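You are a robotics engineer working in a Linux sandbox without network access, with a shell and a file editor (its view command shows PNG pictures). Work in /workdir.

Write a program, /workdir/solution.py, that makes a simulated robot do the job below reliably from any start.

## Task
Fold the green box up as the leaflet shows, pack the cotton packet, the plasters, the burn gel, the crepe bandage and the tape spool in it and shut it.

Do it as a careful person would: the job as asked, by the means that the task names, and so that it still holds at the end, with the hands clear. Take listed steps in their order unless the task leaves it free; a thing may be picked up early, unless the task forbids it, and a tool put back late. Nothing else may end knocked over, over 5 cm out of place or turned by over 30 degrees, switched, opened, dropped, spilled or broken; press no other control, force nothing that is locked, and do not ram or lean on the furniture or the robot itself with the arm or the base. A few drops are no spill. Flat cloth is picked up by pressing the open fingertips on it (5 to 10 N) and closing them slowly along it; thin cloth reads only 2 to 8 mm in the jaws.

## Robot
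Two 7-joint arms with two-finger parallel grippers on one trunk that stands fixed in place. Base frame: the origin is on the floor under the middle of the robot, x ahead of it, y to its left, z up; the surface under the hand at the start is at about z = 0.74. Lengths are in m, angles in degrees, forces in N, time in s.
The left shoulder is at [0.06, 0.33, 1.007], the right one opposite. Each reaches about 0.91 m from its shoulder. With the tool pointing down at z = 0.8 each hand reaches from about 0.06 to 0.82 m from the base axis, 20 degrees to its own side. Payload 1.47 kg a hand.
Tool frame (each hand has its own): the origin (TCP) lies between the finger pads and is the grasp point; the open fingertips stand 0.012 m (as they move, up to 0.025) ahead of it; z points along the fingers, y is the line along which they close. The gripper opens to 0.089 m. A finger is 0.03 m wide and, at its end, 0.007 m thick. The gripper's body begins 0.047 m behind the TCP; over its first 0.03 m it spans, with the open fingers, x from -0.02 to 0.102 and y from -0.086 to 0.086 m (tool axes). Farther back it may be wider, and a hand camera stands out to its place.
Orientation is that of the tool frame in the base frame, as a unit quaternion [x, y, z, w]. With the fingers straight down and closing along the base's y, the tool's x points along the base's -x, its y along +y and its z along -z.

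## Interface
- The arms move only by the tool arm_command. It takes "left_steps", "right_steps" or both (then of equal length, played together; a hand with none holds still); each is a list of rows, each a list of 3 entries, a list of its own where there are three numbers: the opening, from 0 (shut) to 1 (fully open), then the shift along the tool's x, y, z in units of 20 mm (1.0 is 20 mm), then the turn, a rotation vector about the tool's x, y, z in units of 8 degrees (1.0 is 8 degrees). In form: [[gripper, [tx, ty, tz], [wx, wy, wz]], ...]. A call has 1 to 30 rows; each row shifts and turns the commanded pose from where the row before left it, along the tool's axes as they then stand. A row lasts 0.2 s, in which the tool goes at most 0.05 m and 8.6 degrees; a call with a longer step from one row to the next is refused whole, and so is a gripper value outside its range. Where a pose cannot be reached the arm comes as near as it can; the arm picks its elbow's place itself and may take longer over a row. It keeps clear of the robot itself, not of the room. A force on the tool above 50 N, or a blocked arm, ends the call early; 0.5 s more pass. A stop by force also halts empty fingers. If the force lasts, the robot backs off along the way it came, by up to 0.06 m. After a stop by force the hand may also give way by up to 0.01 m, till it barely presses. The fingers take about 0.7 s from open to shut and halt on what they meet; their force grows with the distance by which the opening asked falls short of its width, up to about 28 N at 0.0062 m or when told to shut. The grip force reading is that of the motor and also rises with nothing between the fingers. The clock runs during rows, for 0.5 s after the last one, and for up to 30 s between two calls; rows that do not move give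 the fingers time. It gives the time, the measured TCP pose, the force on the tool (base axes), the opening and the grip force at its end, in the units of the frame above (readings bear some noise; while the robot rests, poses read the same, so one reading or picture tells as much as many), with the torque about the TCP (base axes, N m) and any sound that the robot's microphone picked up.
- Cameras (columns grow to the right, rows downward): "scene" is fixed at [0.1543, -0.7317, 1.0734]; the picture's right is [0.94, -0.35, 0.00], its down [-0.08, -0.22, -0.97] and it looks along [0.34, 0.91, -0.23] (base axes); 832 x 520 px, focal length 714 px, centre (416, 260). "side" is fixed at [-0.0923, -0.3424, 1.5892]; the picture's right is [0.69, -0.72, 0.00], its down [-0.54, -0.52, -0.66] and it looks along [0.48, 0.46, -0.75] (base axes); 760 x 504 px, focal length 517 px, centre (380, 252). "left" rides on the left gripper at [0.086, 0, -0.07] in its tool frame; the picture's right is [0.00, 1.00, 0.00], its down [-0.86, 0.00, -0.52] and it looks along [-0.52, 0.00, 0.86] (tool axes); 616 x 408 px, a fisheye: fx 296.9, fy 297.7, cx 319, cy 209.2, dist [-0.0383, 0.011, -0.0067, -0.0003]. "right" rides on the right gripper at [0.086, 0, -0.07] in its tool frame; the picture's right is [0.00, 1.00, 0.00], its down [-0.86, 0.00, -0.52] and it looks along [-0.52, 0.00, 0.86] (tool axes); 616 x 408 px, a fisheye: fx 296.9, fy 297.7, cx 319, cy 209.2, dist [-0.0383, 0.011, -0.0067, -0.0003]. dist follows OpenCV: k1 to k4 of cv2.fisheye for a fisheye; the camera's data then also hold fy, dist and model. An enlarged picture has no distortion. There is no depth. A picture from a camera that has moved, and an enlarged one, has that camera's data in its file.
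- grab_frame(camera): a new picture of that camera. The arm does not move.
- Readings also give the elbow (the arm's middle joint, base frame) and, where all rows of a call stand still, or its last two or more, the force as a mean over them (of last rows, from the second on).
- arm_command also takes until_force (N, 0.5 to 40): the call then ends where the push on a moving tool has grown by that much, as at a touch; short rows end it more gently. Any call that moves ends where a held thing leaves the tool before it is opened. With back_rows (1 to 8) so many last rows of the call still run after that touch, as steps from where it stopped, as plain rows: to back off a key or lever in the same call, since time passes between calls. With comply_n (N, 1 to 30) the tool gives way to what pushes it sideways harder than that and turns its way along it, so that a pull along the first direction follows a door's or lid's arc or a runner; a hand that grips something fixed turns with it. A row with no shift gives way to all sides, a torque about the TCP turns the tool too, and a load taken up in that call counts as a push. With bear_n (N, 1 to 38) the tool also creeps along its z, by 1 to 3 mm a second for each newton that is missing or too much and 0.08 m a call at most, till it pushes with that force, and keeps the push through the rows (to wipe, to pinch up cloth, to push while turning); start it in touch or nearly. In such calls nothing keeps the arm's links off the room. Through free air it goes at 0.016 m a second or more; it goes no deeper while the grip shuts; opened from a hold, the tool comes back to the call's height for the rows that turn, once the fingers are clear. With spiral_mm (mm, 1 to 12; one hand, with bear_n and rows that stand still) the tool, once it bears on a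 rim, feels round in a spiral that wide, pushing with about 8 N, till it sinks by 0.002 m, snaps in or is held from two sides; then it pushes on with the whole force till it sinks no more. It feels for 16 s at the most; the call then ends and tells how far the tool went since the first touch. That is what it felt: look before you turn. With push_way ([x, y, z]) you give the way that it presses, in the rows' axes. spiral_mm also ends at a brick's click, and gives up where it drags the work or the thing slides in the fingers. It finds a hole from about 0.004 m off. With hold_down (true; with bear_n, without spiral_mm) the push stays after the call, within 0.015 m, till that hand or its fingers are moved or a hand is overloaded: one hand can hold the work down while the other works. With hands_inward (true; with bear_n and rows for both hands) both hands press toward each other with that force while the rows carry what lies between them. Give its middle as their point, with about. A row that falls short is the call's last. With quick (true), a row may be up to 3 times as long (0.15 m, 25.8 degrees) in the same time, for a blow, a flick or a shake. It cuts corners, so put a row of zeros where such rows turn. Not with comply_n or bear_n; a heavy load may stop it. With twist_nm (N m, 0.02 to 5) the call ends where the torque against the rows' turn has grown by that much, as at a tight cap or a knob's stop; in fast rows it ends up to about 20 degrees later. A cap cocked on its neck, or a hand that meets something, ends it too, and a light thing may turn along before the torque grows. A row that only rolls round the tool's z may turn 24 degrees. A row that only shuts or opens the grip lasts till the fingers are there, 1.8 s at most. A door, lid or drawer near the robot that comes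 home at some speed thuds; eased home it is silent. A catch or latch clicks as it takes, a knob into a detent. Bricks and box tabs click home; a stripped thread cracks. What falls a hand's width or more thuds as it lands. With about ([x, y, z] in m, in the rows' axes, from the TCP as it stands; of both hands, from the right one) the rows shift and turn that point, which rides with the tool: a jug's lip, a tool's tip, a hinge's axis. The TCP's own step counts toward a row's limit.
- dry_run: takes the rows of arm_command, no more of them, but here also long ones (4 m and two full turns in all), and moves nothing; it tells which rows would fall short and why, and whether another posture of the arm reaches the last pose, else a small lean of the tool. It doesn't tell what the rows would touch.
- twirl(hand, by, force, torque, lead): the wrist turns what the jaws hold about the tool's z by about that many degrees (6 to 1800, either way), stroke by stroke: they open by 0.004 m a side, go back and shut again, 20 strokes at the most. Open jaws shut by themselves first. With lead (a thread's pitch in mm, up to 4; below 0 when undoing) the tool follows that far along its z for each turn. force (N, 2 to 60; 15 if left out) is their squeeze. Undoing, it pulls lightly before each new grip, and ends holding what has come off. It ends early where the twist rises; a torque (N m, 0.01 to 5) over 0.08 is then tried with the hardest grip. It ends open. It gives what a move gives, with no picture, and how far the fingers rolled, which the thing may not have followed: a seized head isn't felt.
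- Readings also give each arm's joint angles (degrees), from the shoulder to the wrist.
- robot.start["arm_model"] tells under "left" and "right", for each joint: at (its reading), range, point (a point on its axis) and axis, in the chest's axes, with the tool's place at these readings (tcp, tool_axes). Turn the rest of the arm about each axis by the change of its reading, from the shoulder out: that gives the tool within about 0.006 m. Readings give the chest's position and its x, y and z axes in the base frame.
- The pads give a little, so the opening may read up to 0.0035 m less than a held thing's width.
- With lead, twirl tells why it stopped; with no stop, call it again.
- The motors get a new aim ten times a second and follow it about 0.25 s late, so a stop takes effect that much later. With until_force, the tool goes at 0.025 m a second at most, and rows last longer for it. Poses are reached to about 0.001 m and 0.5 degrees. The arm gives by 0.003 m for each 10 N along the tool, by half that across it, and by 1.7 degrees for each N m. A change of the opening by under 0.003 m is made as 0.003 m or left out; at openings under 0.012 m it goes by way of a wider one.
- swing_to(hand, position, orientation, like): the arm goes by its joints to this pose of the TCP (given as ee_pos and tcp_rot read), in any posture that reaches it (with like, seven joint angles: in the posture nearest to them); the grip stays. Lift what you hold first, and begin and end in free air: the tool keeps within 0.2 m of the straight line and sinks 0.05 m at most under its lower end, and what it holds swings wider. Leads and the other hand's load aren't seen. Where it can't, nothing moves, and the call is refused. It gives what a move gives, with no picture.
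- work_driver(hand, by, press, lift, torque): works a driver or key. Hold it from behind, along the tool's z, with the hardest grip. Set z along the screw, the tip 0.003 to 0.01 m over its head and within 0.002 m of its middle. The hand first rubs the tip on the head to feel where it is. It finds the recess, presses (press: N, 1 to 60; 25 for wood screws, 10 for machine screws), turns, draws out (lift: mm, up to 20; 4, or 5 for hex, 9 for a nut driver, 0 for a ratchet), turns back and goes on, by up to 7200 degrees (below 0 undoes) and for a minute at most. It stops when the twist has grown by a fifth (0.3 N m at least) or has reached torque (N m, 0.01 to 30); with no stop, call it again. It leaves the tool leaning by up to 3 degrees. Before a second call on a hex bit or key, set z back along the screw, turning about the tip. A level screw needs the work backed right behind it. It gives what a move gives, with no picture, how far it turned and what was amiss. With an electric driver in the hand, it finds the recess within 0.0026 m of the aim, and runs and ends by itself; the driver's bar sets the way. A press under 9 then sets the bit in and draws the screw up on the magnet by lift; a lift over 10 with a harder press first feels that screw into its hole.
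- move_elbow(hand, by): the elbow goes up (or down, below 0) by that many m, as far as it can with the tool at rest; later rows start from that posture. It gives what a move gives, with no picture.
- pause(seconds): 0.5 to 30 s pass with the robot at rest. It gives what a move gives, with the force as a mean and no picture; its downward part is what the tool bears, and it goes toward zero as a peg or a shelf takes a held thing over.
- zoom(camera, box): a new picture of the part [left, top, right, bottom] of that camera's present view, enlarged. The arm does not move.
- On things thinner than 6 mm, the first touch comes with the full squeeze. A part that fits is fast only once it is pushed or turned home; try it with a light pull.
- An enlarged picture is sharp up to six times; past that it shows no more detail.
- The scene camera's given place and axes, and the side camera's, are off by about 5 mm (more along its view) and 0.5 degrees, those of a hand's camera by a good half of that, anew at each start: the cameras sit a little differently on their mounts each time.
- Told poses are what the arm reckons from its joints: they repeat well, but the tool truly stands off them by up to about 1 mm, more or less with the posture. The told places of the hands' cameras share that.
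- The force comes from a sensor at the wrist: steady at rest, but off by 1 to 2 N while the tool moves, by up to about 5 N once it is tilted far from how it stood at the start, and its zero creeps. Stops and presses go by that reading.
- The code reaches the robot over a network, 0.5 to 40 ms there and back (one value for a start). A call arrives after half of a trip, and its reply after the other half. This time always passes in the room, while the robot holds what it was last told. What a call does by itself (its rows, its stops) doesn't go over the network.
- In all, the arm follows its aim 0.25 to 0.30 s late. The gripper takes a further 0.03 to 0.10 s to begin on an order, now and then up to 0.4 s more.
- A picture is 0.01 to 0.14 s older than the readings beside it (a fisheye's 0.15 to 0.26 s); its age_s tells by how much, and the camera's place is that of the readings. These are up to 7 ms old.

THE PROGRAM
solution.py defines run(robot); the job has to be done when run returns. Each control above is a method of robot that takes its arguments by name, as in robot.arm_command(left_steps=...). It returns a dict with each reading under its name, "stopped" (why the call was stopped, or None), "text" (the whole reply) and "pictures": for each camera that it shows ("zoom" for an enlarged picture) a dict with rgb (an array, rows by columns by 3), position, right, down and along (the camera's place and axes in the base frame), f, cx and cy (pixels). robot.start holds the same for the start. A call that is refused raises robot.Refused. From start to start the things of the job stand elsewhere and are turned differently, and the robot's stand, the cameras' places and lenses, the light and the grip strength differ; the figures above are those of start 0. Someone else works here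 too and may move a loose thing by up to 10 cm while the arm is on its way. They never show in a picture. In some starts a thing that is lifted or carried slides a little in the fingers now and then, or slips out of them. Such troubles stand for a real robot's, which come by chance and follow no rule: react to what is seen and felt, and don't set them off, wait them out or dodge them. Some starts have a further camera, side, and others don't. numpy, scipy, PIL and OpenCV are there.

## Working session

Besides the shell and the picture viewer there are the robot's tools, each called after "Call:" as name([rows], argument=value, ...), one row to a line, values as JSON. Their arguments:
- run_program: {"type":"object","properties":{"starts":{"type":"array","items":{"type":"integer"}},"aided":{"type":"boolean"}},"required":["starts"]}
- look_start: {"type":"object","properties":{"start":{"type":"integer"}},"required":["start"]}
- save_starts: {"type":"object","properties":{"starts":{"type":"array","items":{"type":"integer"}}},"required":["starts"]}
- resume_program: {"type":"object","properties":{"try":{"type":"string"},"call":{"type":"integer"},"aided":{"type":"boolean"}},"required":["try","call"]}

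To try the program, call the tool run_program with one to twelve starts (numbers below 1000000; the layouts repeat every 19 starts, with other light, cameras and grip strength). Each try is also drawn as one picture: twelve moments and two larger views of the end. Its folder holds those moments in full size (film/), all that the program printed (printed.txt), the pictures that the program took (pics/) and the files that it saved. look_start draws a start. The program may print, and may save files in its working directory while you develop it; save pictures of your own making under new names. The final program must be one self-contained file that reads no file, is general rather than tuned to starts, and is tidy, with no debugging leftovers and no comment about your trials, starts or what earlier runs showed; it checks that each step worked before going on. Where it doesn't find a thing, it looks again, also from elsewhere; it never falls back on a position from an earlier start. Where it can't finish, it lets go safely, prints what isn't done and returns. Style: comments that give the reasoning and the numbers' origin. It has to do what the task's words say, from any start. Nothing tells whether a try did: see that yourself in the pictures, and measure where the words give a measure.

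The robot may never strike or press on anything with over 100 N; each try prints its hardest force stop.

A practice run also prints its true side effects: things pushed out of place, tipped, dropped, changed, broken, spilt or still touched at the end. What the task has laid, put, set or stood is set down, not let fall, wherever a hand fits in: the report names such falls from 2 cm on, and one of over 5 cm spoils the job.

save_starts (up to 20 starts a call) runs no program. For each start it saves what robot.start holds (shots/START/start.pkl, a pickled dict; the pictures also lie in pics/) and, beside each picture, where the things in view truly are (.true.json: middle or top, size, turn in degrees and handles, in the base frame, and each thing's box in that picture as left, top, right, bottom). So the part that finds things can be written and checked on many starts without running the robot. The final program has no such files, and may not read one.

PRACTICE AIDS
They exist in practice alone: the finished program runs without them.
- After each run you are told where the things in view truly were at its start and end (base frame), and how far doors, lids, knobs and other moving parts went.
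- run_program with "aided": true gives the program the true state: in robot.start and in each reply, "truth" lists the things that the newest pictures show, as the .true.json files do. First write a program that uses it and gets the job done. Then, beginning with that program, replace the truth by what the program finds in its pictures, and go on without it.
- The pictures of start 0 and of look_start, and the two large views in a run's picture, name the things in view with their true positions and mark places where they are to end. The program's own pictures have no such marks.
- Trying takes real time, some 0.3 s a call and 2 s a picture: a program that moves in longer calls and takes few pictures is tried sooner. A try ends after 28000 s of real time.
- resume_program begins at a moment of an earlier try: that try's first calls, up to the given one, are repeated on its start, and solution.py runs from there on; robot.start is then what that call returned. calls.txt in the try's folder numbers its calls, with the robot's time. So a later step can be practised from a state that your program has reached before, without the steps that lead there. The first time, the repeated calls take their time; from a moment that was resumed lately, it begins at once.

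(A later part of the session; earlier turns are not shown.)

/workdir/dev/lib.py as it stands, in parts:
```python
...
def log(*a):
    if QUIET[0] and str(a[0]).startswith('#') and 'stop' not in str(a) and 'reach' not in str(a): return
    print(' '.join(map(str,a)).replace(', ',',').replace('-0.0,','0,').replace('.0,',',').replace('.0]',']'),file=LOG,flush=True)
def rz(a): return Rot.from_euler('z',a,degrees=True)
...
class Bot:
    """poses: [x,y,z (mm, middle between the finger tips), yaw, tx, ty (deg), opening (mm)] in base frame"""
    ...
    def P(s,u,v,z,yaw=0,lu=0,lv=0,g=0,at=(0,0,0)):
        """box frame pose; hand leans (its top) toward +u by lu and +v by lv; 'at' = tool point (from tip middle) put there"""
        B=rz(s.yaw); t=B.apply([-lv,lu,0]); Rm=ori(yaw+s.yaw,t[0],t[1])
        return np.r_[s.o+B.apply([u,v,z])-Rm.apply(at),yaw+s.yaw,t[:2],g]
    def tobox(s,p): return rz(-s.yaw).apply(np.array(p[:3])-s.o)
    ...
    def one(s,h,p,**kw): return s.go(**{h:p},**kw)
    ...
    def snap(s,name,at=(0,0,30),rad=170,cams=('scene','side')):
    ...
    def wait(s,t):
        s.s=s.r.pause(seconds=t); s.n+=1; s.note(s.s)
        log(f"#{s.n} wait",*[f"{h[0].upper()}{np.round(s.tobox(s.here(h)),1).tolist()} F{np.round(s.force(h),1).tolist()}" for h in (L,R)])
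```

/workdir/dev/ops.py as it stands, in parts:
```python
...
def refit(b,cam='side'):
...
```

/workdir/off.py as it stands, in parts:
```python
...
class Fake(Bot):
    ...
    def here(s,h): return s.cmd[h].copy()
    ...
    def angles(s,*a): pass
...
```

```bash
cd /workdir && cat dev/ops.py && cat dev/e5.py && cat dev/r.py && cat mk.sh res.py last.sh off.py
```

```text
def sind(a): return np.sin(np.radians(a))
def cosd(a): return np.cos(np.radians(a))
def refit(b,cam='side'):
    if cam: b.pic(cam)
    piv={'back wall':(77,0),'front wall':(-77,0),'left side':(0,96.3),'right side':(0,-96.3)}
    A=[(0,0)];B=[b.T['green box']['centre'][:2]]
    for n,p in piv.items():
        if 'green box '+n in b.seen: A.append(p);B.append(b.T['green box '+n]['pivot'][:2])
    b.true_frame()
    if len(A)>2:
        A=np.array(A)@[1,1j];B=np.array(B)@[1000,1000j]
        r=np.sum((B-B.mean())*np.conj(A-A.mean())); r/=abs(r); o=B.mean()-r*A.mean()
        b.o=np.array([o.real,o.imag,740.]); b.yaw=np.degrees(np.angle(r))
    log('frame',np.round(b.o,1).tolist(),round(b.yaw,1))
def travel(b,left=None,right=None,z=90):
    goal={h:p for h,p in ((L,left),(R,right)) if p is not None}
    def up(p): q=p.copy(); q[2]=max(q[2],740+z); return q
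    A={h:up(b.cmd[h]) if h in goal else b.cmd[h] for h in (L,R)}; B={h:up(goal[h]) if h in goal else b.cmd[h] for h in (L,R)}
    def aside(p,h,d): q=p.copy(); q[1]+=(d if h==L else -d)*(h in goal); return q
    for d in (0,40,80,120,160,200):
        way=[A]+([{h:aside(X[h],h,d*(0.5 if h==L else 1)) for h in X} for X in (A,B)] if d else [])+[B]
        cl=min(clearance(*[X[h]+(Y[h]-X[h])*t for h in (L,R)]) for X,Y in zip(way,way[1:]) for t in np.linspace(0,1,12))
        if cl>min(20,clearance(A[L],A[R])-2,clearance(B[L],B[R])-2): break
    q=QUIET[0]; QUIET[0]=True
    b.go(**{h:[X[h] for X in way]+[goal[h]] for h in goal}); QUIET[0]=q
def hold(b,h,u,v,f=20,z=3,**k):
    low=15*abs(ori(*b.P(0,0,0,**k)[3:6]).apply([1,0,0])[2])*0.8
    q=QUIET[0]; QUIET[0]=True
    b.one(h,b.P(u,v,z+low-f*0.3,**k),v=40)
    for i in range(3):
        F=b.force(h)-[0,0,f]
        if np.abs(F).max()<2.5: break
        b.one(h,b.rel(h,*np.clip(F*0.55,-6,6)))
    QUIET[0]=q; log('hold',h,b.n,np.round(b.tobox(b.here(h)),1).tolist(),np.round(b.force(h),1).tolist())
def unhold(b,h,dz=25):
    p=b.here(h); p[3:]=b.cmd[h][3:]; q=p.copy(); q[2]+=dz
    b.one(h,[p,q])
def flap_pose(b,hinge,az,yaw):
    n=np.array([cosd(az),sind(az)]); t=np.array([-n[1],n[0]])
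    sg=np.sign(ori(yaw,0,0).apply([0,1,0])[:2]@n)
    def Q(s,z,lean=3,g=89,side=0):
        p=np.array(hinge)+n*s; l=lean*n+side*t
        return b.P(p[0],p[1],z,yaw=yaw,lu=l[0],lv=l[1],at=(0,sg*g/2,0),g=g)
    return Q,n

def lift(b,h,Q,n,ln,top=40,push=10.5):
    for attempt in range(4):
        r=ln-6
        b.one(h,[Q(ln+8,12),Q(ln+8,-1.5),Q(r,-1.5),Q(r,3)],v=40,tag='edge')
        ok=True; a=0
        for a1 in np.r_[np.degrees(3/ln),np.linspace(0,top,5)[1:]]:
            F=b.force(h); f=F[:2]@n*cosd(a)+F[2]*sind(a)
            if f<2 and a>5: ok=False; break
            r=max(ln-24,r-np.clip((push-f)*0.6,-2,5)); a=a1
            sag=np.clip(b.cmd[h][2]-b.here(h)[2],0,5)
            b.one(h,Q(r*cosd(a),r*sind(a)+sag),v=40,tag=f'lift {a:.0f} r{r:.1f}')
        log('lift',attempt,ok,round(a),round(r),np.round(b.force(h),1).tolist()); b.angles()
        if ok and b.force(h)[:2]@n>2: return r
        b.one(h,[Q((ln+8)*cosd(a),(ln+8)*sind(a)),Q(ln+8,ln*sind(a)*.6),Q(ln+8,8)],v=100); b.angles()
    raise Exception('slip')
def ear(b,h,su,sv,yaw,end=168,dwell=3):
    def E(a,z=10):
        e=np.array([su*cosd(a),-sv*sind(a)]); n=np.array([su*sind(a),sv*cosd(a)])
        p=np.array([73.3*su,97.5*sv])+46*e+16.5*n; l=8*n
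        return b.P(p[0],p[1],z,yaw=yaw,lu=l[0],lv=l[1])
    return E
def arc(Q,r,a,lean,g,o=None):
    o=np.interp(a+lean,[90,180],[1.5,1.5]) if o is None else o
    return Q(r*cosd(a)+o*sind(a),1.5+r*sind(a)-o*cosd(a),lean,g=g)
def lower(b,h,Q,ln,r,top):
    b.one(h,[Q(q*cosd(a),q*sind(a)) for a,q in ((top*.75,r+6),(top*.5,ln-2),(top*.3,ln+3))]+[Q(ln+7,8)],v=40); b.angles()
def over(b,h,Q,ln,end,r=42,lean=30):
    path=[Q(ln+5,5,25)]
    for a in list(np.arange(10,end,15))+[end]:
        path.append(Q(r*cosd(a),1.5+r*sind(a),np.interp(a,[0,30],[25,lean]),g=np.interp(a,[50,110],[89,30])))
    b.one(h,path,v=60,tag='over'); b.angles()
HY={L:270,R:0}; FY={L:180,R:0}
def drag(b,x,y,yaw,u=30):
    P=b.P
    travel(b,P(u,0,15,yaw=180,g=89))
    hold(b,L,u,0,f=15,yaw=180,g=89)
    z=b.tobox(b.cmd[L])[2]
    b.o=np.array([x,y,740.]); b.yaw=yaw
    b.go(P(u,0,z,yaw=180,g=89),v=50,w=15,tag='drag')
    b.go(b.rel(L,dz=30)); refit(b)
def flank(b,u,v,ln,top,end,r,dwell=10,push=10.5):
    P=b.P
    for h,o,s in ((L,R,1),(R,L,-1)):
        Q,n=flap_pose(b,(u,v*s),90*s,FY[h])
        k=dict(yaw=HY[o],lv=-21*s); hv=(-55 if o==R else 35)-s*10*(u>0)
        travel(b,**{h:Q(ln+8,15),o:P(u,hv,20,**k)})
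        hold(b,o,u,hv,f=27,**k)
        q=lift(b,h,Q,n,ln,top=top,push=push)
        lower(b,h,Q,ln,q,top)
        over(b,h,Q,ln,end,r=r)
        b.wait(dwell)
        b.one(h,[Q(-20,ln-9,30,g=30),Q(20,ln+10,20,g=30)],v=80); b.angles('rel')
        unhold(b,o); refit(b,None)
def swing(b,h,E):
    b.one(h,[E(a) for a in np.linspace(-45,168,15)],v=80); b.angles()
    b.wait(1)
    b.one(h,[E(a) for a in np.linspace(150,80,4)],v=100); b.angles('rel')
def ears(b):
    P=b.P
    for h,o,s,at,k in ((R,L,-1,(30,30),dict(yaw=270,lv=20,lu=5)),(L,R,1,(50,-25),dict(yaw=-90,lu=20))):
        E=ear(b,h,-1,s,0)
        travel(b,**{h:E(-60),o:P(*at,20,**k)})
        hold(b,o,*at,**k)
        swing(b,h,E)
        unhold(b,o); refit(b,None)
def square(b):
    S=lambda s,v: b.P(0,s*(v+15),30,yaw=90+180*s,g=89,lv=4*s)
    travel(b,S(1,115),S(-1,115))
    b.go(S(1,96),S(-1,96),v=30,tag='square'); b.angles()
    b.go(S(1,110),S(-1,110)); b.angles('sq'); refit(b,None)
def chain(a,be,d):
    return np.array([-77-52.5*cosd(a)-d*cosd(a+be),1.5+52.5*sind(a)+d*sind(a+be)])
def front_up(b):
    P=b.P
    Q,n=flap_pose(b,(-77,0),180,270)
    k=dict(yaw=-90,lu=22,lv=-10)
    travel(b,Q(118,15),P(55,-25,20,**k))
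    hold(b,R,55,-25,f=27,**k)
    r=lift(b,L,Q,n,111,top=32,push=10)
    lower(b,L,Q,111,r,32)
    r=lift(b,L,Q,n,111,top=26,push=8)
    def A(a,be,l,g=89):
        u,z=chain(a,be,56); return Q(-77-u-4,z-2,l,g=g)
    for w in ((16,42,3),(22,55,3),(32,68,6),(45,80,10),(60,95,15,70)):
        b.one(L,A(*w),v=40,w=15)
    b.angles()
    b.wait(4)
    b.one(L,[A(45,70,10),A(30,50,5),Q(100,85,3)],v=80); b.angles('rel'); refit(b)
def roll(b):
    P=b.P
    def I(u,z,lean,g): return P(u,0,z,yaw=270,lu=-lean,g=g,at=(0,g/2,0))
    def A(a,be,d,l,g,o=2):
        u,z=chain(a,be,d)+o*np.array([-sind(a+be),-cosd(a+be)]); return I(u-6,z-6*sind(l),l,g)
    b.one(L,[b.rel(L,dz=25),I(-146,110,0,20),I(-160,60,0,20),I(-160,30,0,20)])
    b.one(L,[A(a,55,4,l,20) for a,l in ((45,3),(60,6),(75,10),(86,10))],v=50); b.angles()
    b.wait(4)
    b.one(L,[I(-128,52,8,20),I(-118,68,8,30)],v=80); b.angles()
    b.one(L,[A(*w) for w in ((62,64,30,10,45),(72,76,30,15,60),(80,86,30,20,60))],v=30,w=20); b.angles()
    b.one(L,A(88,88,30,20,38),v=30)
def tuck(b):
    M=lambda u,z,l,g: b.P(u,0,z,yaw=270,lu=-l,g=g)
    b.one(L,[M(*w) for w in ((-60,44,18,44),(-58.5,36.5,10,42),(-60.5,32.5,0,36),(-63,26,-6,35),(-64,17,-8,35))],v=25,w=15); b.angles()
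    for u,l,g in ((-68,-7,14),(-70,-3,5),(-72,2,2),(-73,5,2)):
        b.one(L,M(u,b.tobox(b.here(L))[2]+0.5,l,g),v=25,w=15); b.angles()
    b.one(L,M(-72,b.tobox(b.here(L))[2],0,18)); b.angles()
    b.one(L,M(-72,11,0,18),v=25); b.angles()
    b.one(L,M(-73,11,0,2),v=25); b.angles()
def seat(b):
    P=b.P
    b.one(L,b.rel(L,g=24)); b.one(L,[P(-73,0,66,yaw=270,g=24),P(-73,0,66,yaw=270),P(-73,0,62,yaw=270)])
    hold(b,L,-73,0,z=56,f=22,yaw=270); b.angles('seated'); unhold(b,L); unhold(b,R); refit(b,None)
def slide(b,x,y,yaw):
    P=b.P
    travel(b,P(60,190,130,yaw=180),P(0,-96,32,g=30))
    b.one(R,b.rel(R,g=0))
    b.o=np.array([x,y,740.]); b.yaw=yaw
    b.one(R,P(0,-96,32),v=80,w=15,carry=True); b.one(R,b.rel(R,g=30)); refit(b); b.angles('slid')
def back_ears(b):
    P=b.P
    for h,o,s,at,k in ((L,R,1,(160,-70),dict(yaw=0,lv=-15)),(R,L,-1,(215,45),dict(yaw=270,lv=21))):
        E=ear(b,h,1,s,FY[h])
        travel(b,**{h:E(-60),o:P(*at,20,**k)})
        hold(b,o,*at,f=27,**k)
        swing(b,h,E)
        if h==L: unhold(b,o)
        refit(b,None)
def tray(u,z,a): return 77+(u-77)*cosd(a)+(z-1.5)*sind(a),1.5-(u-77)*sind(a)+(z-1.5)*cosd(a)
def tray_up(b):
    def T(a,d):
        u,z=tray(-78.5+d,33,a); return b.P(u,-15,z,lu=-4,g=89,at=(-15,0,0))
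    travel(b,None,T(0,-10))
    for a in (0,10,30,50,70,89):
        b.one(R,[T(max(a-10,0),4),T(a,4)],v=60); b.angles()
    b.wait(8)
    b.one(R,[T(80,2),T(70,1),T(60,0),T(52,-2),T(52,-25)],v=60); b.angles('up')
def flank(b,u,v,ln,top,end,r,dwell=10,push=10.5,order=(1,-1),z=90):
    P=b.P
    for s in order:
        h,o=(L,R)[::s]
        Q,n=flap_pose(b,(u,v*s),90*s,FY[h])
        k=dict(yaw=HY[o],lv=-21*s); hv=(-55 if o==R else 35)-s*10*(u>0)
        if b.force(o)[2]>15: travel(b,**{h:Q(ln+8,15)},z=z)
        else:
            travel(b,**{h:Q(ln+8,15),o:P(u,hv,20,**k)})
            hold(b,o,u,hv,f=27,**k)
        q=lift(b,h,Q,n,ln,top=top,push=push)
        lower(b,h,Q,ln,q,top)
        over(b,h,Q,ln,end,r=r)
        b.wait(dwell)
        b.one(h,[Q(-20,ln-9,30,g=30),Q(20,ln+10,20,g=30)],v=80); b.angles('rel')
        unhold(b,o); refit(b,None)
def flap(b,end=158,dwell=8):
    P=b.P
    Q,n=flap_pose(b,(272.8,38),0,270)
    k=dict(yaw=60,lu=-5,lv=-20)
    travel(b,Q(54,15),P(195,-38,20,**k))
    hold(b,R,195,-38,f=27,**k)
    q=lift(b,L,Q,n,46,top=48,push=9.5)
    lower(b,L,Q,46,q,48)
    over(b,L,Q,46,end,r=36)
    b.wait(dwell)
    b.one(L,[Q(-20,40,30,g=30),Q(20,58,20,g=30)],v=80); b.angles('rel')
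    unhold(b,R); refit(b,None)
def run(robot):
    b=Bot(robot); P=b.P
    QUIET[0]=True
    b.true_frame(); drag(b,400,205,-14); flank(b,0,96.3,54,42,163,42); slide(b,435,175,-7); ears(b); square(b); front_up(b); roll(b); tuck(b); seat(b)
    slide(b,265,195,-2); back_ears(b); QUIET[0]=False; tray_up(b); b.snap('up',at=(120,0,60),rad=250)
def run(robot):
    b=Bot(robot); refit(b); QUIET[0]=True; flap(b)
#!/bin/bash
cd /workdir/dev; cat lib.py "$@" > ../solution.py; python3 -m py_compile ../solution.py
import sys,json,glob,os,subprocess
t,call=sys.argv[1],int(sys.argv[2])
d=glob.glob(f'/workdir/runs/{t}*')[0]
clock=float(open(d+'/calls.txt').read().splitlines()[call-1].split()[1])
subprocess.run(['/workdir/mk.sh']+sys.argv[3:])
if os.path.exists(d+'/cmds.txt'):
    ls=[l for l in map(json.loads,open(d+'/cmds.txt')) if l[0]<=clock+0.11]
    open('/workdir/solution.py','a').write(f'\nRESUME={ls[-1:]}\n'); print(d,clock,ls[-1][0])
#!/bin/bash
d=$(ls -d /workdir/runs/* | tail -1); echo $d; cat $d/log.txt; tail -5 $d/printed.txt; ls $d/s*.jpg >/dev/null 2>&1 && python3 /workdir/mont.py /tmp/a.png ${1:-1} ${2:-1200} $d/s*.jpg
"""offline pass through solution.py: clearances only"""
import sys,os,pickle,json,glob,numpy as np
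src=open('/workdir/solution.py').read(); os.chdir('/tmp/w')
exec(src)
if 'PANELS' not in globals(): exec(open('/workdir/dev/model.py').read())
FR=[float(x) for x in sys.argv[1:4]] or [424,206,-14]
def log(*a): pass
def wrist(h,p):
    w=p[:3]-ori(*p[3:6]).apply([0,0,270]); return np.linalg.norm(w-[60,330*(1 if h==L else -1),1007])
class Fake(Bot):
    def __init__(s,r):
        s.o=np.array([FR[0],FR[1],740.]); s.yaw=FR[2]; s.n=0; s.T={}
        s.cmd={L:np.array(RESUME[-1][1]),R:np.array(RESUME[-1][2])} if RESUME else {L:np.array([410,214,1070,0,0,0,89.]),R:np.array([560,-250,970,0,0,0,89.])}
    def here(s,h): return s.cmd[h].copy()
    def force(s,h): return np.zeros(3)
    def angles(s,*a): pass
    pic=wait=snap=true_frame=lambda s,*a,**k: None
    def go(s,left=None,right=None,**k):
        way={h:np.atleast_2d(np.array(p if p is not None else s.cmd[h],float)) for h,p in ((L,left),(R,right))}
        m=max(len(p) for p in way.values()); way={h:np.vstack([s.cmd[h],p]+[p[-1]]*(m-len(p))) for h,p in way.items()}
        ps=[[p[i]+(p[i+1]-p[i])*t for p in way.values()] for i in range(m) for t in np.linspace(.125,1,8)]
        cl=min(clearance(*p) for p in ps); wl=[wrist(L,p[0]) for p in ps]; wr=[wrist(R,p[1]) for p in ps]
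        s.cmd={h:p[-1] for h,p in way.items()}
        if cl<15 or min(wl)<235 or max(wr+wl)>690:
            import traceback; print('>'.join(f'{f.name}:{f.lineno}' for f in traceback.extract_stack()[2:-1] if f.name!='one'),'cl',round(cl),'L',round(min(wl)),round(max(wl)),'R',round(max(wr)))
        return True
Bot=Fake
def refit(*a): pass
def hold(b,h,u,v,f=20,z=3,**k): b.one(h,b.P(u,v,z+3,**k))
def lift(b,h,Q,n,ln,top=40,push=0):
    b.one(h,[Q(ln+8,0),Q(ln-10,0),Q((ln-10)*cosd(top),(ln-10)*sind(top))]); return ln-10
run(None)
```

```bash
cd /workdir && cat dev/model.py && cat /tmp/w/h.py && cat tools.py mont.py
```

```text
def mirror(half): return half+[(u,-v) for u,v in half[::-1]]
# name: (parent, hinge point, outward direction, outline) on the flat blank
PANELS={'base':(None,None,None,mirror([(-77,96.3),(77,96.3)])),
 'FW':('base',(-77,0),(-1,0),mirror([(-77,96.5),(-129.5,96.5)])),
 'WT':('FW',(-129.5,0),(-1,0),mirror([(-129.5,94),(-136.8,94)])),
 'IW':('WT',(-136.8,0),(-1,0),mirror([(-136.8,94),(-188,94)])),
 'BW':('base',(77,0),(1,0),mirror([(77,96.5),(129.2,96.5)])),
 'LID':('BW',(129.2,0),(1,0),mirror([(129.2,91.7),(272.8,91.7)])),
 'LF':('LID',(272.8,0),(1,0),mirror([(272.8,87),(319,76)]))}
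for n,s in (('L',1),('R',-1)):
    PANELS[n+'S']=('base',(0,96.3*s),(0,s),[(-73.3,96.3*s),(-73.3,150*s),(73.3,150*s),(73.3,96.3*s)])
    for m,t in (('B',1),('F',-1)):
        PANELS[n+m+'E']=(n+'S',(73.3*t,0),(t,0),[(u*t,v*s) for u,v in ((73.3,100),(133.5,100),(133.5,137.5),(113,148),(73.3,148))])
    PANELS[n+'LW']=('LID',(0,91.7*s),(0,s),[(u,v*s) for u,v in ((136,91.7),(139.5,103),(147,112.5),(166,127),(188,137.5),(250,137.5),(267,91.7))])
def panel_frame(n,ang):
    par,p,d,_=PANELS[n]
    if par is None: return np.eye(3),np.array([0,0,1.5])
    M,t=panel_frame(par,ang); p=np.r_[p,0.]
    Q=Rot.from_rotvec(np.array([d[1],-d[0],0.])*ang.get(n,0),degrees=True).as_matrix()
    return M@Q,t+M@(p-Q@p)
def panel(n,ang,pts=None):
    M,t=panel_frame(n,ang); pts=np.array(PANELS[n][3] if pts is None else pts,float)
    return pts@M[:,:pts.shape[-1]].T+t
import os,sys; os.chdir('/tmp/w'); sys.path.insert(0,'/workdir')
from tools import *
for f in ('lib','model','ops'): exec(open(f'/workdir/dev/{f}.py').read())
b=Bot.__new__(Bot); b.o=np.array([0,0,0.]); b.yaw=0; P=b.P
def samples(n):
    poly=np.array(PANELS[n][3],np.float32); lo,hi=poly.min(0),poly.max(0)
    g=[(u,v) for u in np.linspace(lo[0],hi[0],int((hi[0]-lo[0])/3)+2) for v in np.linspace(lo[1],hi[1],int((hi[1]-lo[1])/3)+2)]
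    return np.array([p for p in g if cv2.pointPolygonTest(poly,(float(p[0]),float(p[1])),True)>-.1])
SM={n:samples(n) for n in PANELS}
def pclear(p,ang,parts=slice(2,None),lim=20):
    out={}; C=hand_boxes(p[6])[parts]
    for n in PANELS:
        X=ori(*p[3:6]).inv().apply(panel(n,ang,SM[n])-p[:3])
        d=np.maximum(C[:,:1]-X,X-C[:,1:]); d=np.linalg.norm(np.maximum(d,0),axis=2)+np.minimum(d.max(2),0)
        if d.min()<lim: out[n]=int(round(d.min()-1.5))
    return out
def draw(items,out='/tmp/a.png',views=((0,2),),ur=(-200,330),zr=(-10,290),k=1.2,cols=3):
    ims=[]
    for ang,poses in items:
      for i,j in views:
        r0=ur if i==0 else (-265,265); r1=zr if j==2 else (-150,150)
        im=np.full((int((r1[1]-r1[0])*k),int((r0[1]-r0[0])*k),3),255,np.uint8)
        px=lambda X:np.c_[(X[:,i]-r0[0])*k,(r1[1]-X[:,j])*k].round().astype(np.int32)
        for p,c in zip(poses,((0,0,200),(200,0,0))):
            for lo,hi in hand_boxes(p[6]):
                X=ori(*p[3:6]).apply(lo+np.array(list(np.ndindex(2,2,2)))*(hi-lo))+p[:3]
                cv2.polylines(im,[cv2.convexHull(px(X))],True,c,1,cv2.LINE_AA)
        for n in PANELS: cv2.polylines(im,[px(panel(n,ang))],True,(0,130,0),1,cv2.LINE_AA)
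        ims.append(im)
    ims+=[ims[0]*0+255]*(-len(ims)%cols)
    Image.fromarray(np.vstack([np.hstack(ims[i:i+cols]) for i in range(0,len(ims),cols)])).save(out)
import numpy as np, cv2, json
from PIL import Image
def load(path):
    p=json.load(open(path[:-4]+'.json')); p={k:(np.array(v) if isinstance(v,list) else v) for k,v in p.items()}
    p['rgb']=np.array(Image.open(path).convert('RGB')); return p
def project(pic,P):
    d=np.asarray(P,float)-pic['position']
    x,y,z=d@pic['right'],d@pic['down'],d@pic['along']
    if pic.get('model')=='fisheye':
        r=np.hypot(x,y)+1e-12; th=np.arctan2(r,z); k=pic['dist']
        s=th*(1+k[0]*th**2+k[1]*th**4+k[2]*th**6+k[3]*th**8)/r
    else: s=1/z
    return np.stack([pic['cx']+pic['f']*x*s,pic['cy']+pic.get('fy',pic['f'])*y*s],-1)
def ortho(pic,o,a,b,ar,br,res):
    A,B=np.meshgrid(np.arange(ar[0],ar[1],res),np.arange(br[1],br[0],-res))
    P=np.asarray(o)+A[...,None]*np.asarray(a)+B[...,None]*np.asarray(b)
    q=project(pic,P).astype(np.float32)-0.5
    return cv2.remap(pic['rgb'],q[...,0],q[...,1],cv2.INTER_CUBIC)
def grid(im,ar,br,res,step=0.01):
    im=im.copy(); ov=im.copy()
    for a in np.arange(np.ceil(ar[0]/step),ar[1]/step):
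        x=int(round((a*step-ar[0])/res)); cv2.line(ov,(x,0),(x,im.shape[0]),(255,255,0) if a%5==0 else (255,255,255),1)
    for b in np.arange(np.ceil(br[0]/step),br[1]/step):
        y=int(round((br[1]-b*step)/res)); cv2.line(ov,(0,y),(im.shape[1],y),(255,255,0) if b%5==0 else (255,255,255),1)
    im=cv2.addWeighted(im,0.8,ov,0.2,0)
    for a in np.arange(np.ceil(ar[0]/step),ar[1]/step):
        if a%5==0: cv2.putText(im,'%d'%round(a*step*1000),(int((a*step-ar[0])/res),12),0,0.45,(255,255,0))
    for b in np.arange(np.ceil(br[0]/step),br[1]/step):
        if b%5==0: cv2.putText(im,'%d'%round(b*step*1000),(0,int((br[1]-b*step)/res)),0,0.45,(255,255,0))
    return im
import sys
from PIL import Image, ImageDraw
def mont(files,out,cols=3,w=None,rot=False):
    ims=[Image.open(f).convert('RGB') for f in files]
    if rot: ims=[i.rotate(180) for i in ims]
    if w: ims=[i.resize((w,int(i.size[1]*w/i.size[0])),Image.LANCZOS) for i in ims]
    W=max(i.size[0] for i in ims);H=max(i.size[1] for i in ims)
    M=Image.new('RGB',(W*cols,H*((len(ims)+cols-1)//cols)))
    for k,(im,f) in enumerate(zip(ims,files)):
        ImageDraw.Draw(im).text((3,3),f.split('/')[-1],fill=(255,255,0))
        M.paste(im,((k%cols)*W,(k//cols)*H))
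    M.save(out); print(M.size)
if __name__=='__main__':
    a=sys.argv[1:]
    rot='-r' in a
    if rot: a.remove('-r')
    mont(a[3:],a[0],int(a[1]),int(a[2]) or None,rot)
```

View /workdir/start0/pics/000_side.png

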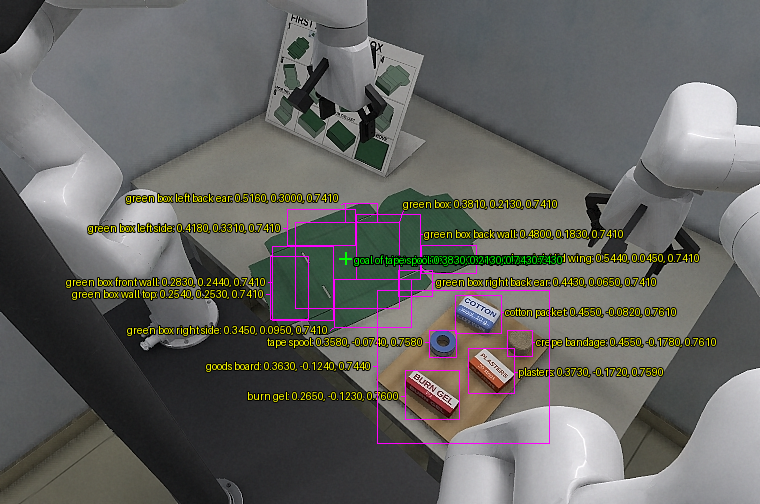

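```bash
cd /workdir && cat runs/046_start0/log.txt | cut -c1-220 && ls runs/046_start0 && sed -n 90,112p runs/046_start0/calls.txt | cut -c1-100
```

```text
hold left 5 [30.8,0.9,2.6] [-0.6,0,14.4]
#7  t=11.0 L[29.3,0.3,25.1] F[0.1,0,0.2] g88.8/0.1 stopped in row 1 (left hand): the held thing left the tool 
frame [399.8,204.6,740] -14.7
hold right 13 [0,-52.9,2.7] [-0.5,-1.7,25.2]
lift 0 True 42 49 [-1.2,9.9,3.6]
   ==  box [1,2,1] -0.3 0 LS=42
   ==  box [1,2,1] -0.3 0 LS=15
   ==  box [1,1,1] -0.3 0 LBE=-30 LFE=-30 LS=148
   == rel box [1,1,1] -0.3 0 LBE=-35 LFE=-35 LS=93
frame [401,204.6,740] -14.9
hold left 29 [0.7,34.8,7.4] [0.4,-1.2,25.6]
lift 0 True 42 45 [-1.1,-12.8,4.8]
   ==  box [1,3,1] -0.1 0 RS=37
   ==  box [1,3,1] -0.1 0 RS=14
   ==  box [2,5,1] -0.1 0 RBE=-30 RFE=-30 RS=148
   == rel box [2,5,1] -0.1 0 LBE=-35 LFE=-35 LS=93 RBE=-31 RFE=-31 RS=92
frame [402.8,209,740] -14.6
frame [434.8,176.4,740] -7.0
   == slid box [0,0,2] -0.0 0 LBE=-35 LFE=-35? LS=92 RBE=-31 RFE=-31 RS=90
hold left 48 [31.2,30.2,7.2] [-1.5,-0.1,18.2]
CLEARANCE  14
   ==  box [1,0,1] -0.0 0 RFE=162 RS=84
   == rel box [1,0,1] -0.0 0 LBE=-35 LFE=-35 LS=92 RBE=-31? RFE=89 RS=84
frame [435.8,176.4,740] -7.0
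hold right 57 [51,-23.7,3.1] [-0.2,-1.3,19.1]
JOINT 58 left [84.4,8.3,-66.6,151.8,-0.7,24.9,-168.5]
   ==  box [0,1,1] -0.0 0 LFE=164 LS=86
   == rel box [0,1,1] -0.0 0 LBE=-35? LFE=90 LS=85 RBE=-31 RFE=89 RS=84
frame [436.2,177,740] -6.8
   ==  box [0,0,2] -0.2 0 LS=92 RS=92
   == sq box [0,-1,2] -0.2 0 LBE=-35 LFE=89 LS=92 RBE=-31 RFE=89 RS=92
frame [436.2,176.4,740] -7.0
hold right 70 [56.5,-24.2,5.3] [-0.6,0,26]
lift 0 True 32 98 [-6.7,1.1,2.3]
   ==  box [3,2,1] -1.0 0 FW=13 IW=14 WT=20
   ==  box [3,2,1] -1.0 0 FW=0 IW=-0 WT=4
lift 0 True 26 98 [-6.4,1,1.7]
   ==  box [4,2,1] -1.0 0 FW=11 IW=12 WT=19
CLEARANCE  15
CLEARANCE  5
   ==  box [4,2,1] -1.0 0 FW=60 WT=88
CLEARANCE  12
   == rel box [4,2,1] -1.0 0 FW=31 IW=2 LBE=-35? LFE=89 LS=92 RBE=-31 RFE=89 RS=92 WT=50
frame [440,177.8,740] -7.7
   ==  box [0,0,1] -0.3 0 FW=74 IW=2 WT=60
   ==  box [0,0,1] -0.3 0 FW=48 WT=52
   ==  box [0,0,1] -0.3 0 FW=77 IW=5 WT=82
CLEARANCE  9
   ==  box [0,0,1] -0.3 0 FW=90 IW=58 LFE=90 RFE=90 WT=99
CLEARANCE  12
   ==  box [0,0,1] -0.3 0 
   ==  box [0,0,1] -0.3 0 IW=63 WT=95
   ==  box [0,0,1] -0.3 0 FW=89 IW=66 WT=95
   ==  box [0,0,1] -0.3 0 
   ==  box [-1,0,1] -0.3 0 IW=63 WT=97
   ==  box [-1,0,1] -0.3 0 
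   ==  box [-1,0,1] -0.3 0 IW=65 WT=96
hold left 110 [-72.7,-0.1,55.5] [0.2,0,20]
   == seated box [-2,-1,1] 0.7 0 FW=50 IW=46 LBE=-35? LFE=94 LS=91 RBE=-31 RFE=93 RS=91 WT=74
frame [437.8,176.4,740] -7.3
frame [265.2,196.1,740] -2.4
   == slid box [0,0,2] 0.4 0 FW=49 IW=36 LBE=-35? LFE=89 LS=91? RBE=-31 RFE=89 RS=90 WT=57
hold right 122 [161.2,-68.3,2.6] [-0.8,-2.4,27.2]
   ==  box [1,2,2] 0.4 0 LBE=162 LS=88
   == rel box [1,2,2] 0.4 0 FW=49? IW=36? LBE=89 LFE=89? LS=87 RBE=-31 RFE=89? RS=90 WT=57?
frame [266,198,740] -2.4
hold left 131 [216.6,44.3,7.2] [-4,0,31.4]
   ==  box [2,0,2] 0.4 0 RBE=164 RS=86
   == rel box [2,0,2] 0.4 0 FW=49? IW=36? LBE=88 LFE=89? LS=87? RBE=89 RFE=89 RS=85 WT=57?
frame [267.6,198.1,740] -2.2
#136  t=243.2 L[218.7,44.9,7.5] F[4.3,1.6,25.8] g0.0/22.4 R[-105.9,-9.6,43.1] F[-19.1,-3.9,22.4] g89.7/2.1 err[-16.5,5.4,11.1,0.3]  
   ==  box [4,1,1] 0.2 0 FW=28 IW=34 LFE=94 RFE=94 WT=93
#137  t=245.3 R[-80.3,-13.1,56.3] F[-0.8,-0.3,0.6] g88.8/0.3 err[1.4,1.9,-1.5,0.4]  
   ==  box [4,1,2] 0.2 0 FW=58 IW=40 LFE=89 RFE=89 RS=89 WT=74
#138  t=247.3 R[-52,-13.3,102.2] F[-0.3,0.3,-0.4] g88.8/0.2 err[1.4,1.7,-1.3,0.4]  
   ==  box [4,1,2] 0.2 0 FW=51 IW=36 WT=57
#139  t=249.2 R[-10.3,-13.9,135.6] F[-0.1,0.6,-0.3] g88.8/0.1  
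   ==  box [4,1,2] 0.2 0 
#140  t=251.7 R[40,-13.7,152.8] F[-0.3,0.3,0] g88.8/0.0 err[0.1,1.3,-0.8,0.4]  
   ==  box [4,1,2] 0.2 0 
#141  t=252.4 R[44.2,-14.3,153.1] F[-0.4,0.1,-0.6] g88.8/0.1 err[-46.7,0.7,0.6,0.4]  {'right hand out of reach,approached as far as the arm can': 'row 1 (row 1: the arm would meet the other arm; short by 0.004 m and 0.0 
calls.txt
cmds.txt
film
film.png
log.txt
pics
printed.txt
solution.py
90 166.7 s arm_command
91 166.7 s grab_frame
92 168.3 s arm_command
93 171.0 s arm_command
94 175.6 s pause
95 177.1 s arm_command
96 179.7 s arm_command
97 181.1 s arm_command
98 185.1 s arm_command
99 186.6 s arm_command
100 188.1 s arm_command
101 189.1 s arm_command
102 190.3 s arm_command
103 191.6 s arm_command
104 193.4 s arm_command
105 194.2 s arm_command
106 196.0 s arm_command
107 198.0 s arm_command
108 198.9 s arm_command
109 199.7 s arm_command
110 200.4 s arm_command
111 201.4 s arm_command
112 202.5 s arm_command
```

```bash
cd /workdir && cat > dev/r.py <<'E'
def run(robot):
    b=Bot(robot); refit(b); b.angles('0')
    M=lambda u,z,l,g: b.P(u,0,z,yaw=270,lu=-l,g=g)
    for w in ((-60,44,18,44),(-58.5,36.5,10,42),(-60.5,32.5,0,36),(-63,26,-6,35),(-64,17,-8,35)):
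        b.one(L,M(*w),v=25,w=15); b.angles()
    for u,l,g in ((-68,-7,14),(-69,-3,5),(-69,2,2),(-69,6,2),(-70,10,2),(-71,14,2)):
        b.one(L,M(u,b.tobox(b.here(L))[2]+1,l,g),v=25,w=15); b.angles(); log(np.round(rz(-b.yaw).apply(b.s['left_wrist_torque']),2))
    b.snap('a',at=(-60,0,30),rad=90,cams=('scene',L,R))
E
python3 res.py 046 97 ops.py e5.py r.py
```

```text
/workdir/runs/046_start0 181.1 181.1
```

Call:
resume_program(try="046_start0", call=97, aided=true)

```text
start 0: the program ran to its end; ended at 196 s after 17 calls; force stops 0; side effects: aid box is still touched; aid box front is still touched; aid box inner is still touched; picture: runs/047_start0/film.png
truly, at the start (base frame, m): green box middle [0.381, 0.213, 0.741], turned -107.0 degrees; cotton packet middle [0.455, -0.082, 0.761], turned -82.0 degrees; green box inside top [0.383, 0.213, 0.743], turned -107.0 degrees; plasters middle [0.373, -0.172, 0.759], turned -96.0 degrees; burn gel middle [0.265, -0.123, 0.76], turned -86.0 degrees; crepe bandage middle [0.455, -0.178, 0.761], turned -90.0 degrees; tape spool middle [0.358, -0.074, 0.758], turned -90.0 degrees; goods board middle [0.363, -0.124, 0.744], turned -90.0 degrees; green box back wall middle [0.48, 0.183, 0.741], turned to -0.0 degrees (shut 90.0, open 0.0); green box left side middle [0.418, 0.331, 0.741], turned to 0.0 degrees (shut 90.0, open 0.0); green box front wall middle [0.283, 0.244, 0.741], turned to -0.0 degrees (shut 90.0, open 0.0); green box right side middle [0.345, 0.095, 0.741], turned to 0.0 degrees (shut 90.0, open 0.0); green box left back ear middle [0.516, 0.3, 0.741], turned to 0.0 degrees (shut 90.0, open 0.0); green box right back ear middle [0.443, 0.065, 0.741], turned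 to 0.0 degrees (shut 90.0, open 0.0); green box wall top middle [0.254, 0.253, 0.741], turned to -0.0 degrees (shut 90.0, open 0.0); green box right lid wing middle [0.544, 0.045, 0.741], turned to 0.0 degrees (shut 90.0, open 0.0)
truly, at the end (base frame, m): green box middle [0.44, 0.178, 0.741], turned -98.0 degrees; cotton packet middle [0.455, -0.082, 0.761], turned -82.0 degrees; green box inside top [0.442, 0.178, 0.743], turned -98.0 degrees; plasters middle [0.373, -0.172, 0.759], turned -96.0 degrees; burn gel middle [0.265, -0.123, 0.76], turned -86.0 degrees; crepe bandage middle [0.455, -0.178, 0.761], turned -90.0 degrees; tape spool middle [0.358, -0.074, 0.758], turned -90.0 degrees; green box wall top middle [0.367, 0.188, 0.796], turned to 64.5 degrees (shut 90.0, open 0.0); green box inner wall middle [0.375, 0.187, 0.772], turned to 105.2 degrees (shut 90.0, open 0.0); green box front wall middle [0.364, 0.189, 0.768], turned to 89.2 degrees (shut 90.0, open 0.0); green box back wall middle [0.543, 0.164, 0.741], turned to 0.0 degrees (shut 90.0, open 0.0); green box right front ear middle [0.359, 0.122, 0.767], turned to 89.6 degrees (shut 90.0, open 0.0); green box left front ear middle [0.377, 0.254, 0.767], turned to 89.6 degrees (shut 90.0, open 0.0); green box right back ear middle [0.522, 0.055, 0.768], turned to -31.4 degrees (shut 90.0, open 0.0); green box right side middle [0.427, 0.083, 0.768], turned to 91.3 degrees (shut 90.0, open 0.0); green box left side middle [0.454, 0.273, 0.768], turned to 91.3 degrees (shut 90.0, open 0.0)
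truly, parts that move: green box back wall turns from 90 (shut) to 0 (open) degrees: -0 at the start, -0 to 0.6 on the way, 0 at the end; green box left side turns from 90 (shut) to 0 (open) degrees: 0 at the start, 0 to 156.4 on the way, 91.3 at the end; green box front wall turns from 90 (shut) to 0 (open) degrees: -0 at the start, -0 to 90.6 on the way, 89.2 at the end; green box right side turns from 90 (shut) to 0 (open) degrees: 0 at the start, 0 to 154.9 on the way, 91.3 at the end; green box left back ear turns from 90 (shut) to 0 (open) degrees: 0 at the start, -63.9 to 0 on the way, -34.9 at the end; green box right back ear turns from 90 (shut) to 0 (open) degrees: 0 at the start, -58.8 to 0 on the way, -31.4 at the end; green box wall top turns from 90 (shut) to 0 (open) degrees: -0 at the start, -0 to 98.9 on the way, 64.5 at the end; green box right lid wing turns from 90 (shut) to 0 (open) degrees: 0 at the start, 0 to 0 on the way, 0 at the end
```

```bash
cd /workdir && ./last.sh
```

```text
/workdir/runs/047_start0
frame [440,177.6,740] -7.8
   == 0 box [0,0,1] -0.2 0 FW=83 IW=6 LFE=89 LS=92 RBE=-31 RFE=89 RS=92 WT=89
#2  t=182.3 L[-60.1,-0.3,44.6] F[-1.6,-0.2,2.8] g42.9/0.3 R[55.6,-25.6,5.2] F[1.9,0.5,24.8] g0.0/22.8  
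   ==  box [0,0,1] -0.2 0 FW=90 LFE=90 WT=91
#3  t=184.0 L[-58.1,-0.3,38.4] F[0.2,1.3,5.3] g42.9/0.8 err[0.4,-0.3,1.9,0.2]  
   ==  box [0,0,1] -0.2 0 IW=13 WT=99
#4  t=186.2 L[-59.6,0.2,34.1] F[-0.2,0.3,1] g36.3/1.8 R[55.5,-25.6,6.3] F[-0.3,-1.4,3.6] g0.0/22.3 stopped in row 4 (left hand): the held thing left the tool 
CLEARANCE  14
#5  t=187.3 L[-59.6,0.2,33.8] F[0.9,1.1,2.6] g36.0/1.3 err[0.9,0.2,1.3,0.1] R[55.5,-25.6,5.4] F[2.2,-1,26.9] g0.0/22.5 err[6.4,4.9,19.2,0.6]  
   ==  box [0,0,1] -0.2 0 IW=28 WT=98
CLEARANCE  12
#6  t=188.5 L[-61.8,-0.9,28.6] F[0.5,0.6,5.3] g36.0/1.7 err[1.2,-0.9,2.6,0.6]  
   ==  box [0,0,1] -0.2 0 IW=37 WT=99
CLEARANCE  9
#7  t=190.0 L[-64,-0.9,19.7] F[-3,0,7.4] g35.7/4.2 err[0,-0.9,2.7,0.2]  
   ==  box [0,0,1] -0.2 0 IW=49
CLEARANCE  11
#8  t=190.9 L[-68.1,-0.4,21.3] F[-2.1,1.6,2.4] g23.1/21.1 err[-0.1,-0.4,0.6,1.3]  
   ==  box [0,0,2] -0.2 1 IW=75 LFE=93 RFE=93 WT=87
[-0.17 -0.57  0.02]
#9  t=191.9 L[-70.6,-0.1,21.8] F[-3.9,1.7,-0.1] g14.4/16.8 err[-1.6,-0.1,-0.6,0.7]  
   ==  box [0,0,2] -0.2 0 IW=103 LFE=92 RFE=92 WT=70
[-0.05 -0.34  0.01]
#10  t=193.3 L[-73.1,0,21] F[-3.3,-0.7,0.5] g9.6/27.3 err[-4.1,0,-1.7,1]  
   ==  box [0,0,1] -0.2 0 IW=110 LFE=90 RFE=90
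[0.06 0.55 0.06]
#11  t=194.3 L[-72.1,0,21.4] F[-3.6,-0.4,0.5] g11.1/27.7 err[-3.1,0,-0.6,1.6]  
   ==  box [0,0,1] -0.2 0 IW=109 WT=68
[-0.23  0.86 -0.04]
#12  t=195.2 L[-70.9,-0.2,21.7] F[0.1,2.5,1.4] g13.5/27.9 err[-0.9,-0.2,-0.7,1.5]  
   ==  box [0,0,1] -0.2 0 IW=107 WT=66
[ 0.03  0.86 -0.05]
#13  t=196.2 L[-69.9,-0.1,22.5] F[2.7,4.2,4.6] g15.6/28.2 err[1.1,-0.1,-0.2,1.3]  
   ==  box [0,0,1] -0.2 0 IW=105 WT=64
[ 0.17  0.87 -0.08]
   == a box [0,0,1] -0.2 0 FW=89 IW=105 LFE=90 LS=91 RBE=-31 RFE=90 RS=91 WT=64
(1200, 260)
```

```bash
cd /workdir && python3 - <<'E'
import json,numpy as np
from scipy.spatial.transform import Rotation as Rot
for l in map(json.loads,open('runs/046_start0/cmds.txt')):
    if 180<l[0]<201:
        p=np.array(l[1]); print(l[0],np.round(Rot.from_euler('z',7.7,degrees=True).apply(p[:3]-[440,177.8,740]),1),p[3:])
E
ls runs/046_start0/pics | head -5; ls runs/046_start0/pics | wc -l; ls runs/046_start0/film
```

```text
181.1 [-72.9  -0.1  49.5] [262.35  -2.66 -19.82  38.  ]
185.1 [-64.   -0.1  17. ] [262.35   1.07   7.93  35.  ]
186.6 [-68.   -0.1  22.2] [262.35   0.93   6.94  14.  ]
188.1 [-70.   -0.1  27. ] [262.35   0.4    2.97   5.  ]
189.1 [-72.   -0.1  29.5] [262.35  -0.27  -1.98   2.  ]
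190.3 [-73.   -0.1  30.6] [262.35  -0.67  -4.96   2.  ]
191.6 [-72.   -0.1  30.1] [262.35   0.     0.    18.  ]
193.4 [-72.   -0.1  11. ] [262.35   0.     0.    18.  ]
194.2 [-73.   -0.1  11. ] [262.35   0.     0.     2.  ]
196.0 [-73.   -0.1  11. ] [262.35   0.     0.    24.  ]
198.0 [-73.   -0.1  62. ] [262.35   0.     0.     0.  ]
198.9 [-73.   -0.1  49.4] [262.35   0.     0.     0.  ]
199.7 [-75.9   1.9  46. ] [262.35   0.     0.     0.  ]
200.4 [-78.3   2.6  45.4] [262.35   0.     0.     0.  ]
000_left.json
000_left.png
000_right.json
000_right.png
000_scene.json
16
00_0s.png
01_16s.png
02_27s.png
03_55s.png
04_83s.png
05_107s.png
06_119s.png
07_143s.png
08_168s.png
09_198s.png
10_223s.png
11_252s.png
```

View /tmp/a.png

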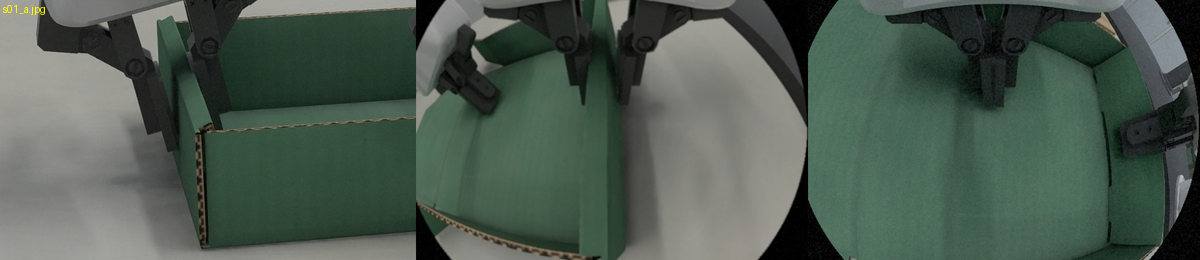

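```bash
cd /workdir && cat > dev/r.py <<'E'
def run(robot):
    b=Bot(robot); refit(b); b.angles('0'); b.wait(0.5); log(b.s['left_grip_width'],b.s['left_grasp_force'],np.round(rz(-b.yaw).apply(b.s['left_wrist_torque']),2),b.here(L).round(1))
    b.snap('a',at=(-60,0,30),rad=90,cams=('scene',L,R))
    M=lambda u,z,l,g: b.P(u,0,z,yaw=270,lu=-l,g=g)
    for u,l,g in ((-68,-7,14),(-70,-3,5)):
        b.one(L,M(u,b.tobox(b.here(L))[2]+.5,l,g),v=25,w=15); b.angles(); log(np.round(rz(-b.yaw).apply(b.s['left_wrist_torque']),2))
    b.snap('b',at=(-60,0,30),rad=90,cams=('scene',L,R))
E
python3 res.py 046 98 ops.py e5.py r.py
```

```text
/workdir/runs/046_start0 185.1 185.1
```

Call:
resume_program(try="046_start0", call=98, aided=true)

```text
start 0: the program ran to its end; ended at 189 s after 11 calls; force stops 0; side effects: aid box is still touched; aid box front is still touched; aid box inner is still touched; picture: runs/048_start0/film.png
truly, at the start (base frame, m): green box middle [0.381, 0.213, 0.741], turned -107.0 degrees; cotton packet middle [0.455, -0.082, 0.761], turned -82.0 degrees; green box inside top [0.383, 0.213, 0.743], turned -107.0 degrees; plasters middle [0.373, -0.172, 0.759], turned -96.0 degrees; burn gel middle [0.265, -0.123, 0.76], turned -86.0 degrees; crepe bandage middle [0.455, -0.178, 0.761], turned -90.0 degrees; tape spool middle [0.358, -0.074, 0.758], turned -90.0 degrees; goods board middle [0.363, -0.124, 0.744], turned -90.0 degrees; green box back wall middle [0.48, 0.183, 0.741], turned to -0.0 degrees (shut 90.0, open 0.0); green box left side middle [0.418, 0.331, 0.741], turned to 0.0 degrees (shut 90.0, open 0.0); green box front wall middle [0.283, 0.244, 0.741], turned to -0.0 degrees (shut 90.0, open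 0.0); green box right side middle [0.345, 0.095, 0.741], turned to 0.0 degrees (shut 90.0, open 0.0); green box left back ear middle [0.516, 0.3, 0.741], turned to 0.0 degrees (shut 90.0, open 0.0); green box right back ear middle [0.443, 0.065, 0.741], turned to 0.0 degrees (shut 90.0, open 0.0); green box wall top middle [0.254, 0.253, 0.741], turned to -0.0 degrees (shut 90.0, open 0.0); green box right lid wing middle [0.544, 0.045, 0.741], turned to 0.0 degrees (shut 90.0, open 0.0)
truly, at the end (base frame, m): green box middle [0.44, 0.178, 0.741], turned -98.0 degrees; cotton packet middle [0.455, -0.082, 0.761], turned -82.0 degrees; green box inside top [0.442, 0.178, 0.743], turned -98.0 degrees; plasters middle [0.373, -0.172, 0.759], turned -96.0 degrees; burn gel middle [0.265, -0.123, 0.76], turned -86.0 degrees; crepe bandage middle [0.455, -0.178, 0.761], turned -90.0 degrees; tape spool middle [0.358, -0.074, 0.758], turned -90.0 degrees; green box wall top middle [0.368, 0.188, 0.794], turned to 94.7 degrees (shut 90.0, open 0.0); green box inner wall middle [0.381, 0.186, 0.769], turned to 63.8 degrees (shut 90.0, open 0.0); green box front wall middle [0.364, 0.188, 0.768], turned to 90.5 degrees (shut 90.0, open 0.0); green box back wall middle [0.542, 0.164, 0.741], turned to 0.0 degrees (shut 90.0, open 0.0); green box right front ear middle [0.359, 0.122, 0.767], turned to 90.1 degrees (shut 90.0, open 0.0); green box left front ear middle [0.377, 0.254, 0.767], turned to 90.1 degrees (shut 90.0, open 0.0); green box right back ear middle [0.522, 0.054, 0.768], turned to -31.4 degrees (shut 90.0, open 0.0); green box right side middle [0.427, 0.083, 0.768], turned to 91.4 degrees (shut 90.0, open 0.0); green box left side middle [0.453, 0.273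, 0.768], turned to 91.4 degrees (shut 90.0, open 0.0)
truly, parts that move: green box back wall turns from 90 (shut) to 0 (open) degrees: -0 at the start, -0 to -0 on the way, 0 at the end; green box left side turns from 90 (shut) to 0 (open) degrees: 0 at the start, 0 to 91.7 on the way, 91.4 at the end; green box front wall turns from 90 (shut) to 0 (open) degrees: -0 at the start, -0 to 90.5 on the way, 90.5 at the end; green box right side turns from 90 (shut) to 0 (open) degrees: 0 at the start, 0 to 91.7 on the way, 91.4 at the end; green box left back ear turns from 90 (shut) to 0 (open) degrees: 0 at the start, 0 to 0 on the way, 0 at the end; green box right back ear turns from 90 (shut) to 0 (open) degrees: 0 at the start, -31.4 to 0 on the way, -31.4 at the end; green box wall top turns from 90 (shut) to 0 (open) degrees: -0 at the start, -0 to 98.8 on the way, 94.7 at the end; green box right lid wing turns from 90 (shut) to 0 (open) degrees: 0 at the start, 0 to 0 on the way, 0 at the end
```

```bash
cd /workdir && ./last.sh 1 1600
```

```text
/workdir/runs/048_start0
frame [440,177.6,740] -7.8
   == 0 box [0,0,1] -0.2 0 FW=90 IW=58 LFE=90 LS=91 RBE=-31 RFE=90 RS=91 WT=99
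#2 wait L[-64.2,-0.1,21.8] F[-7.4,1.5,15] R[55.8,-25.6,5.2] F[2.4,0.7,24.5]
0.0393 10.0 [-0.06 -0.02  0.  ] [376.3 186.2 761.8 262.2   1.3   7.6  35. ]
   == a box [0,0,1] -0.2 0 FW=90 IW=58 LFE=90? LS=91 RBE=-31 RFE=90 RS=91 WT=99
CLEARANCE  12
#7  t=187.7 L[-65.5,-0.2,25.9] F[-3.1,0.6,9.4] g32.1/23.5 err[2.5,-0.2,3.6,1.5] R[55.7,-25.6,5.2] F[2.9,1.1,23.9] g0.0/23.1  
   ==  box [0,0,1] -0.2 0 
[-0.2  -0.8  -0.02]
#8  t=189.1 L[-68.3,-0.5,28.9] F[-0.4,0.4,5.4] g19.5/24.4 err[1.7,-0.5,2.4,1]  
   ==  box [0,0,1] -0.2 0 IW=64 WT=95
[-0.39 -0.43 -0.07]
   == b box [0,0,1] -0.2 0 FW=90 IW=64 LFE=90 LS=91 RBE=-31 RFE=90 RS=91 WT=95
(1600, 692)
```

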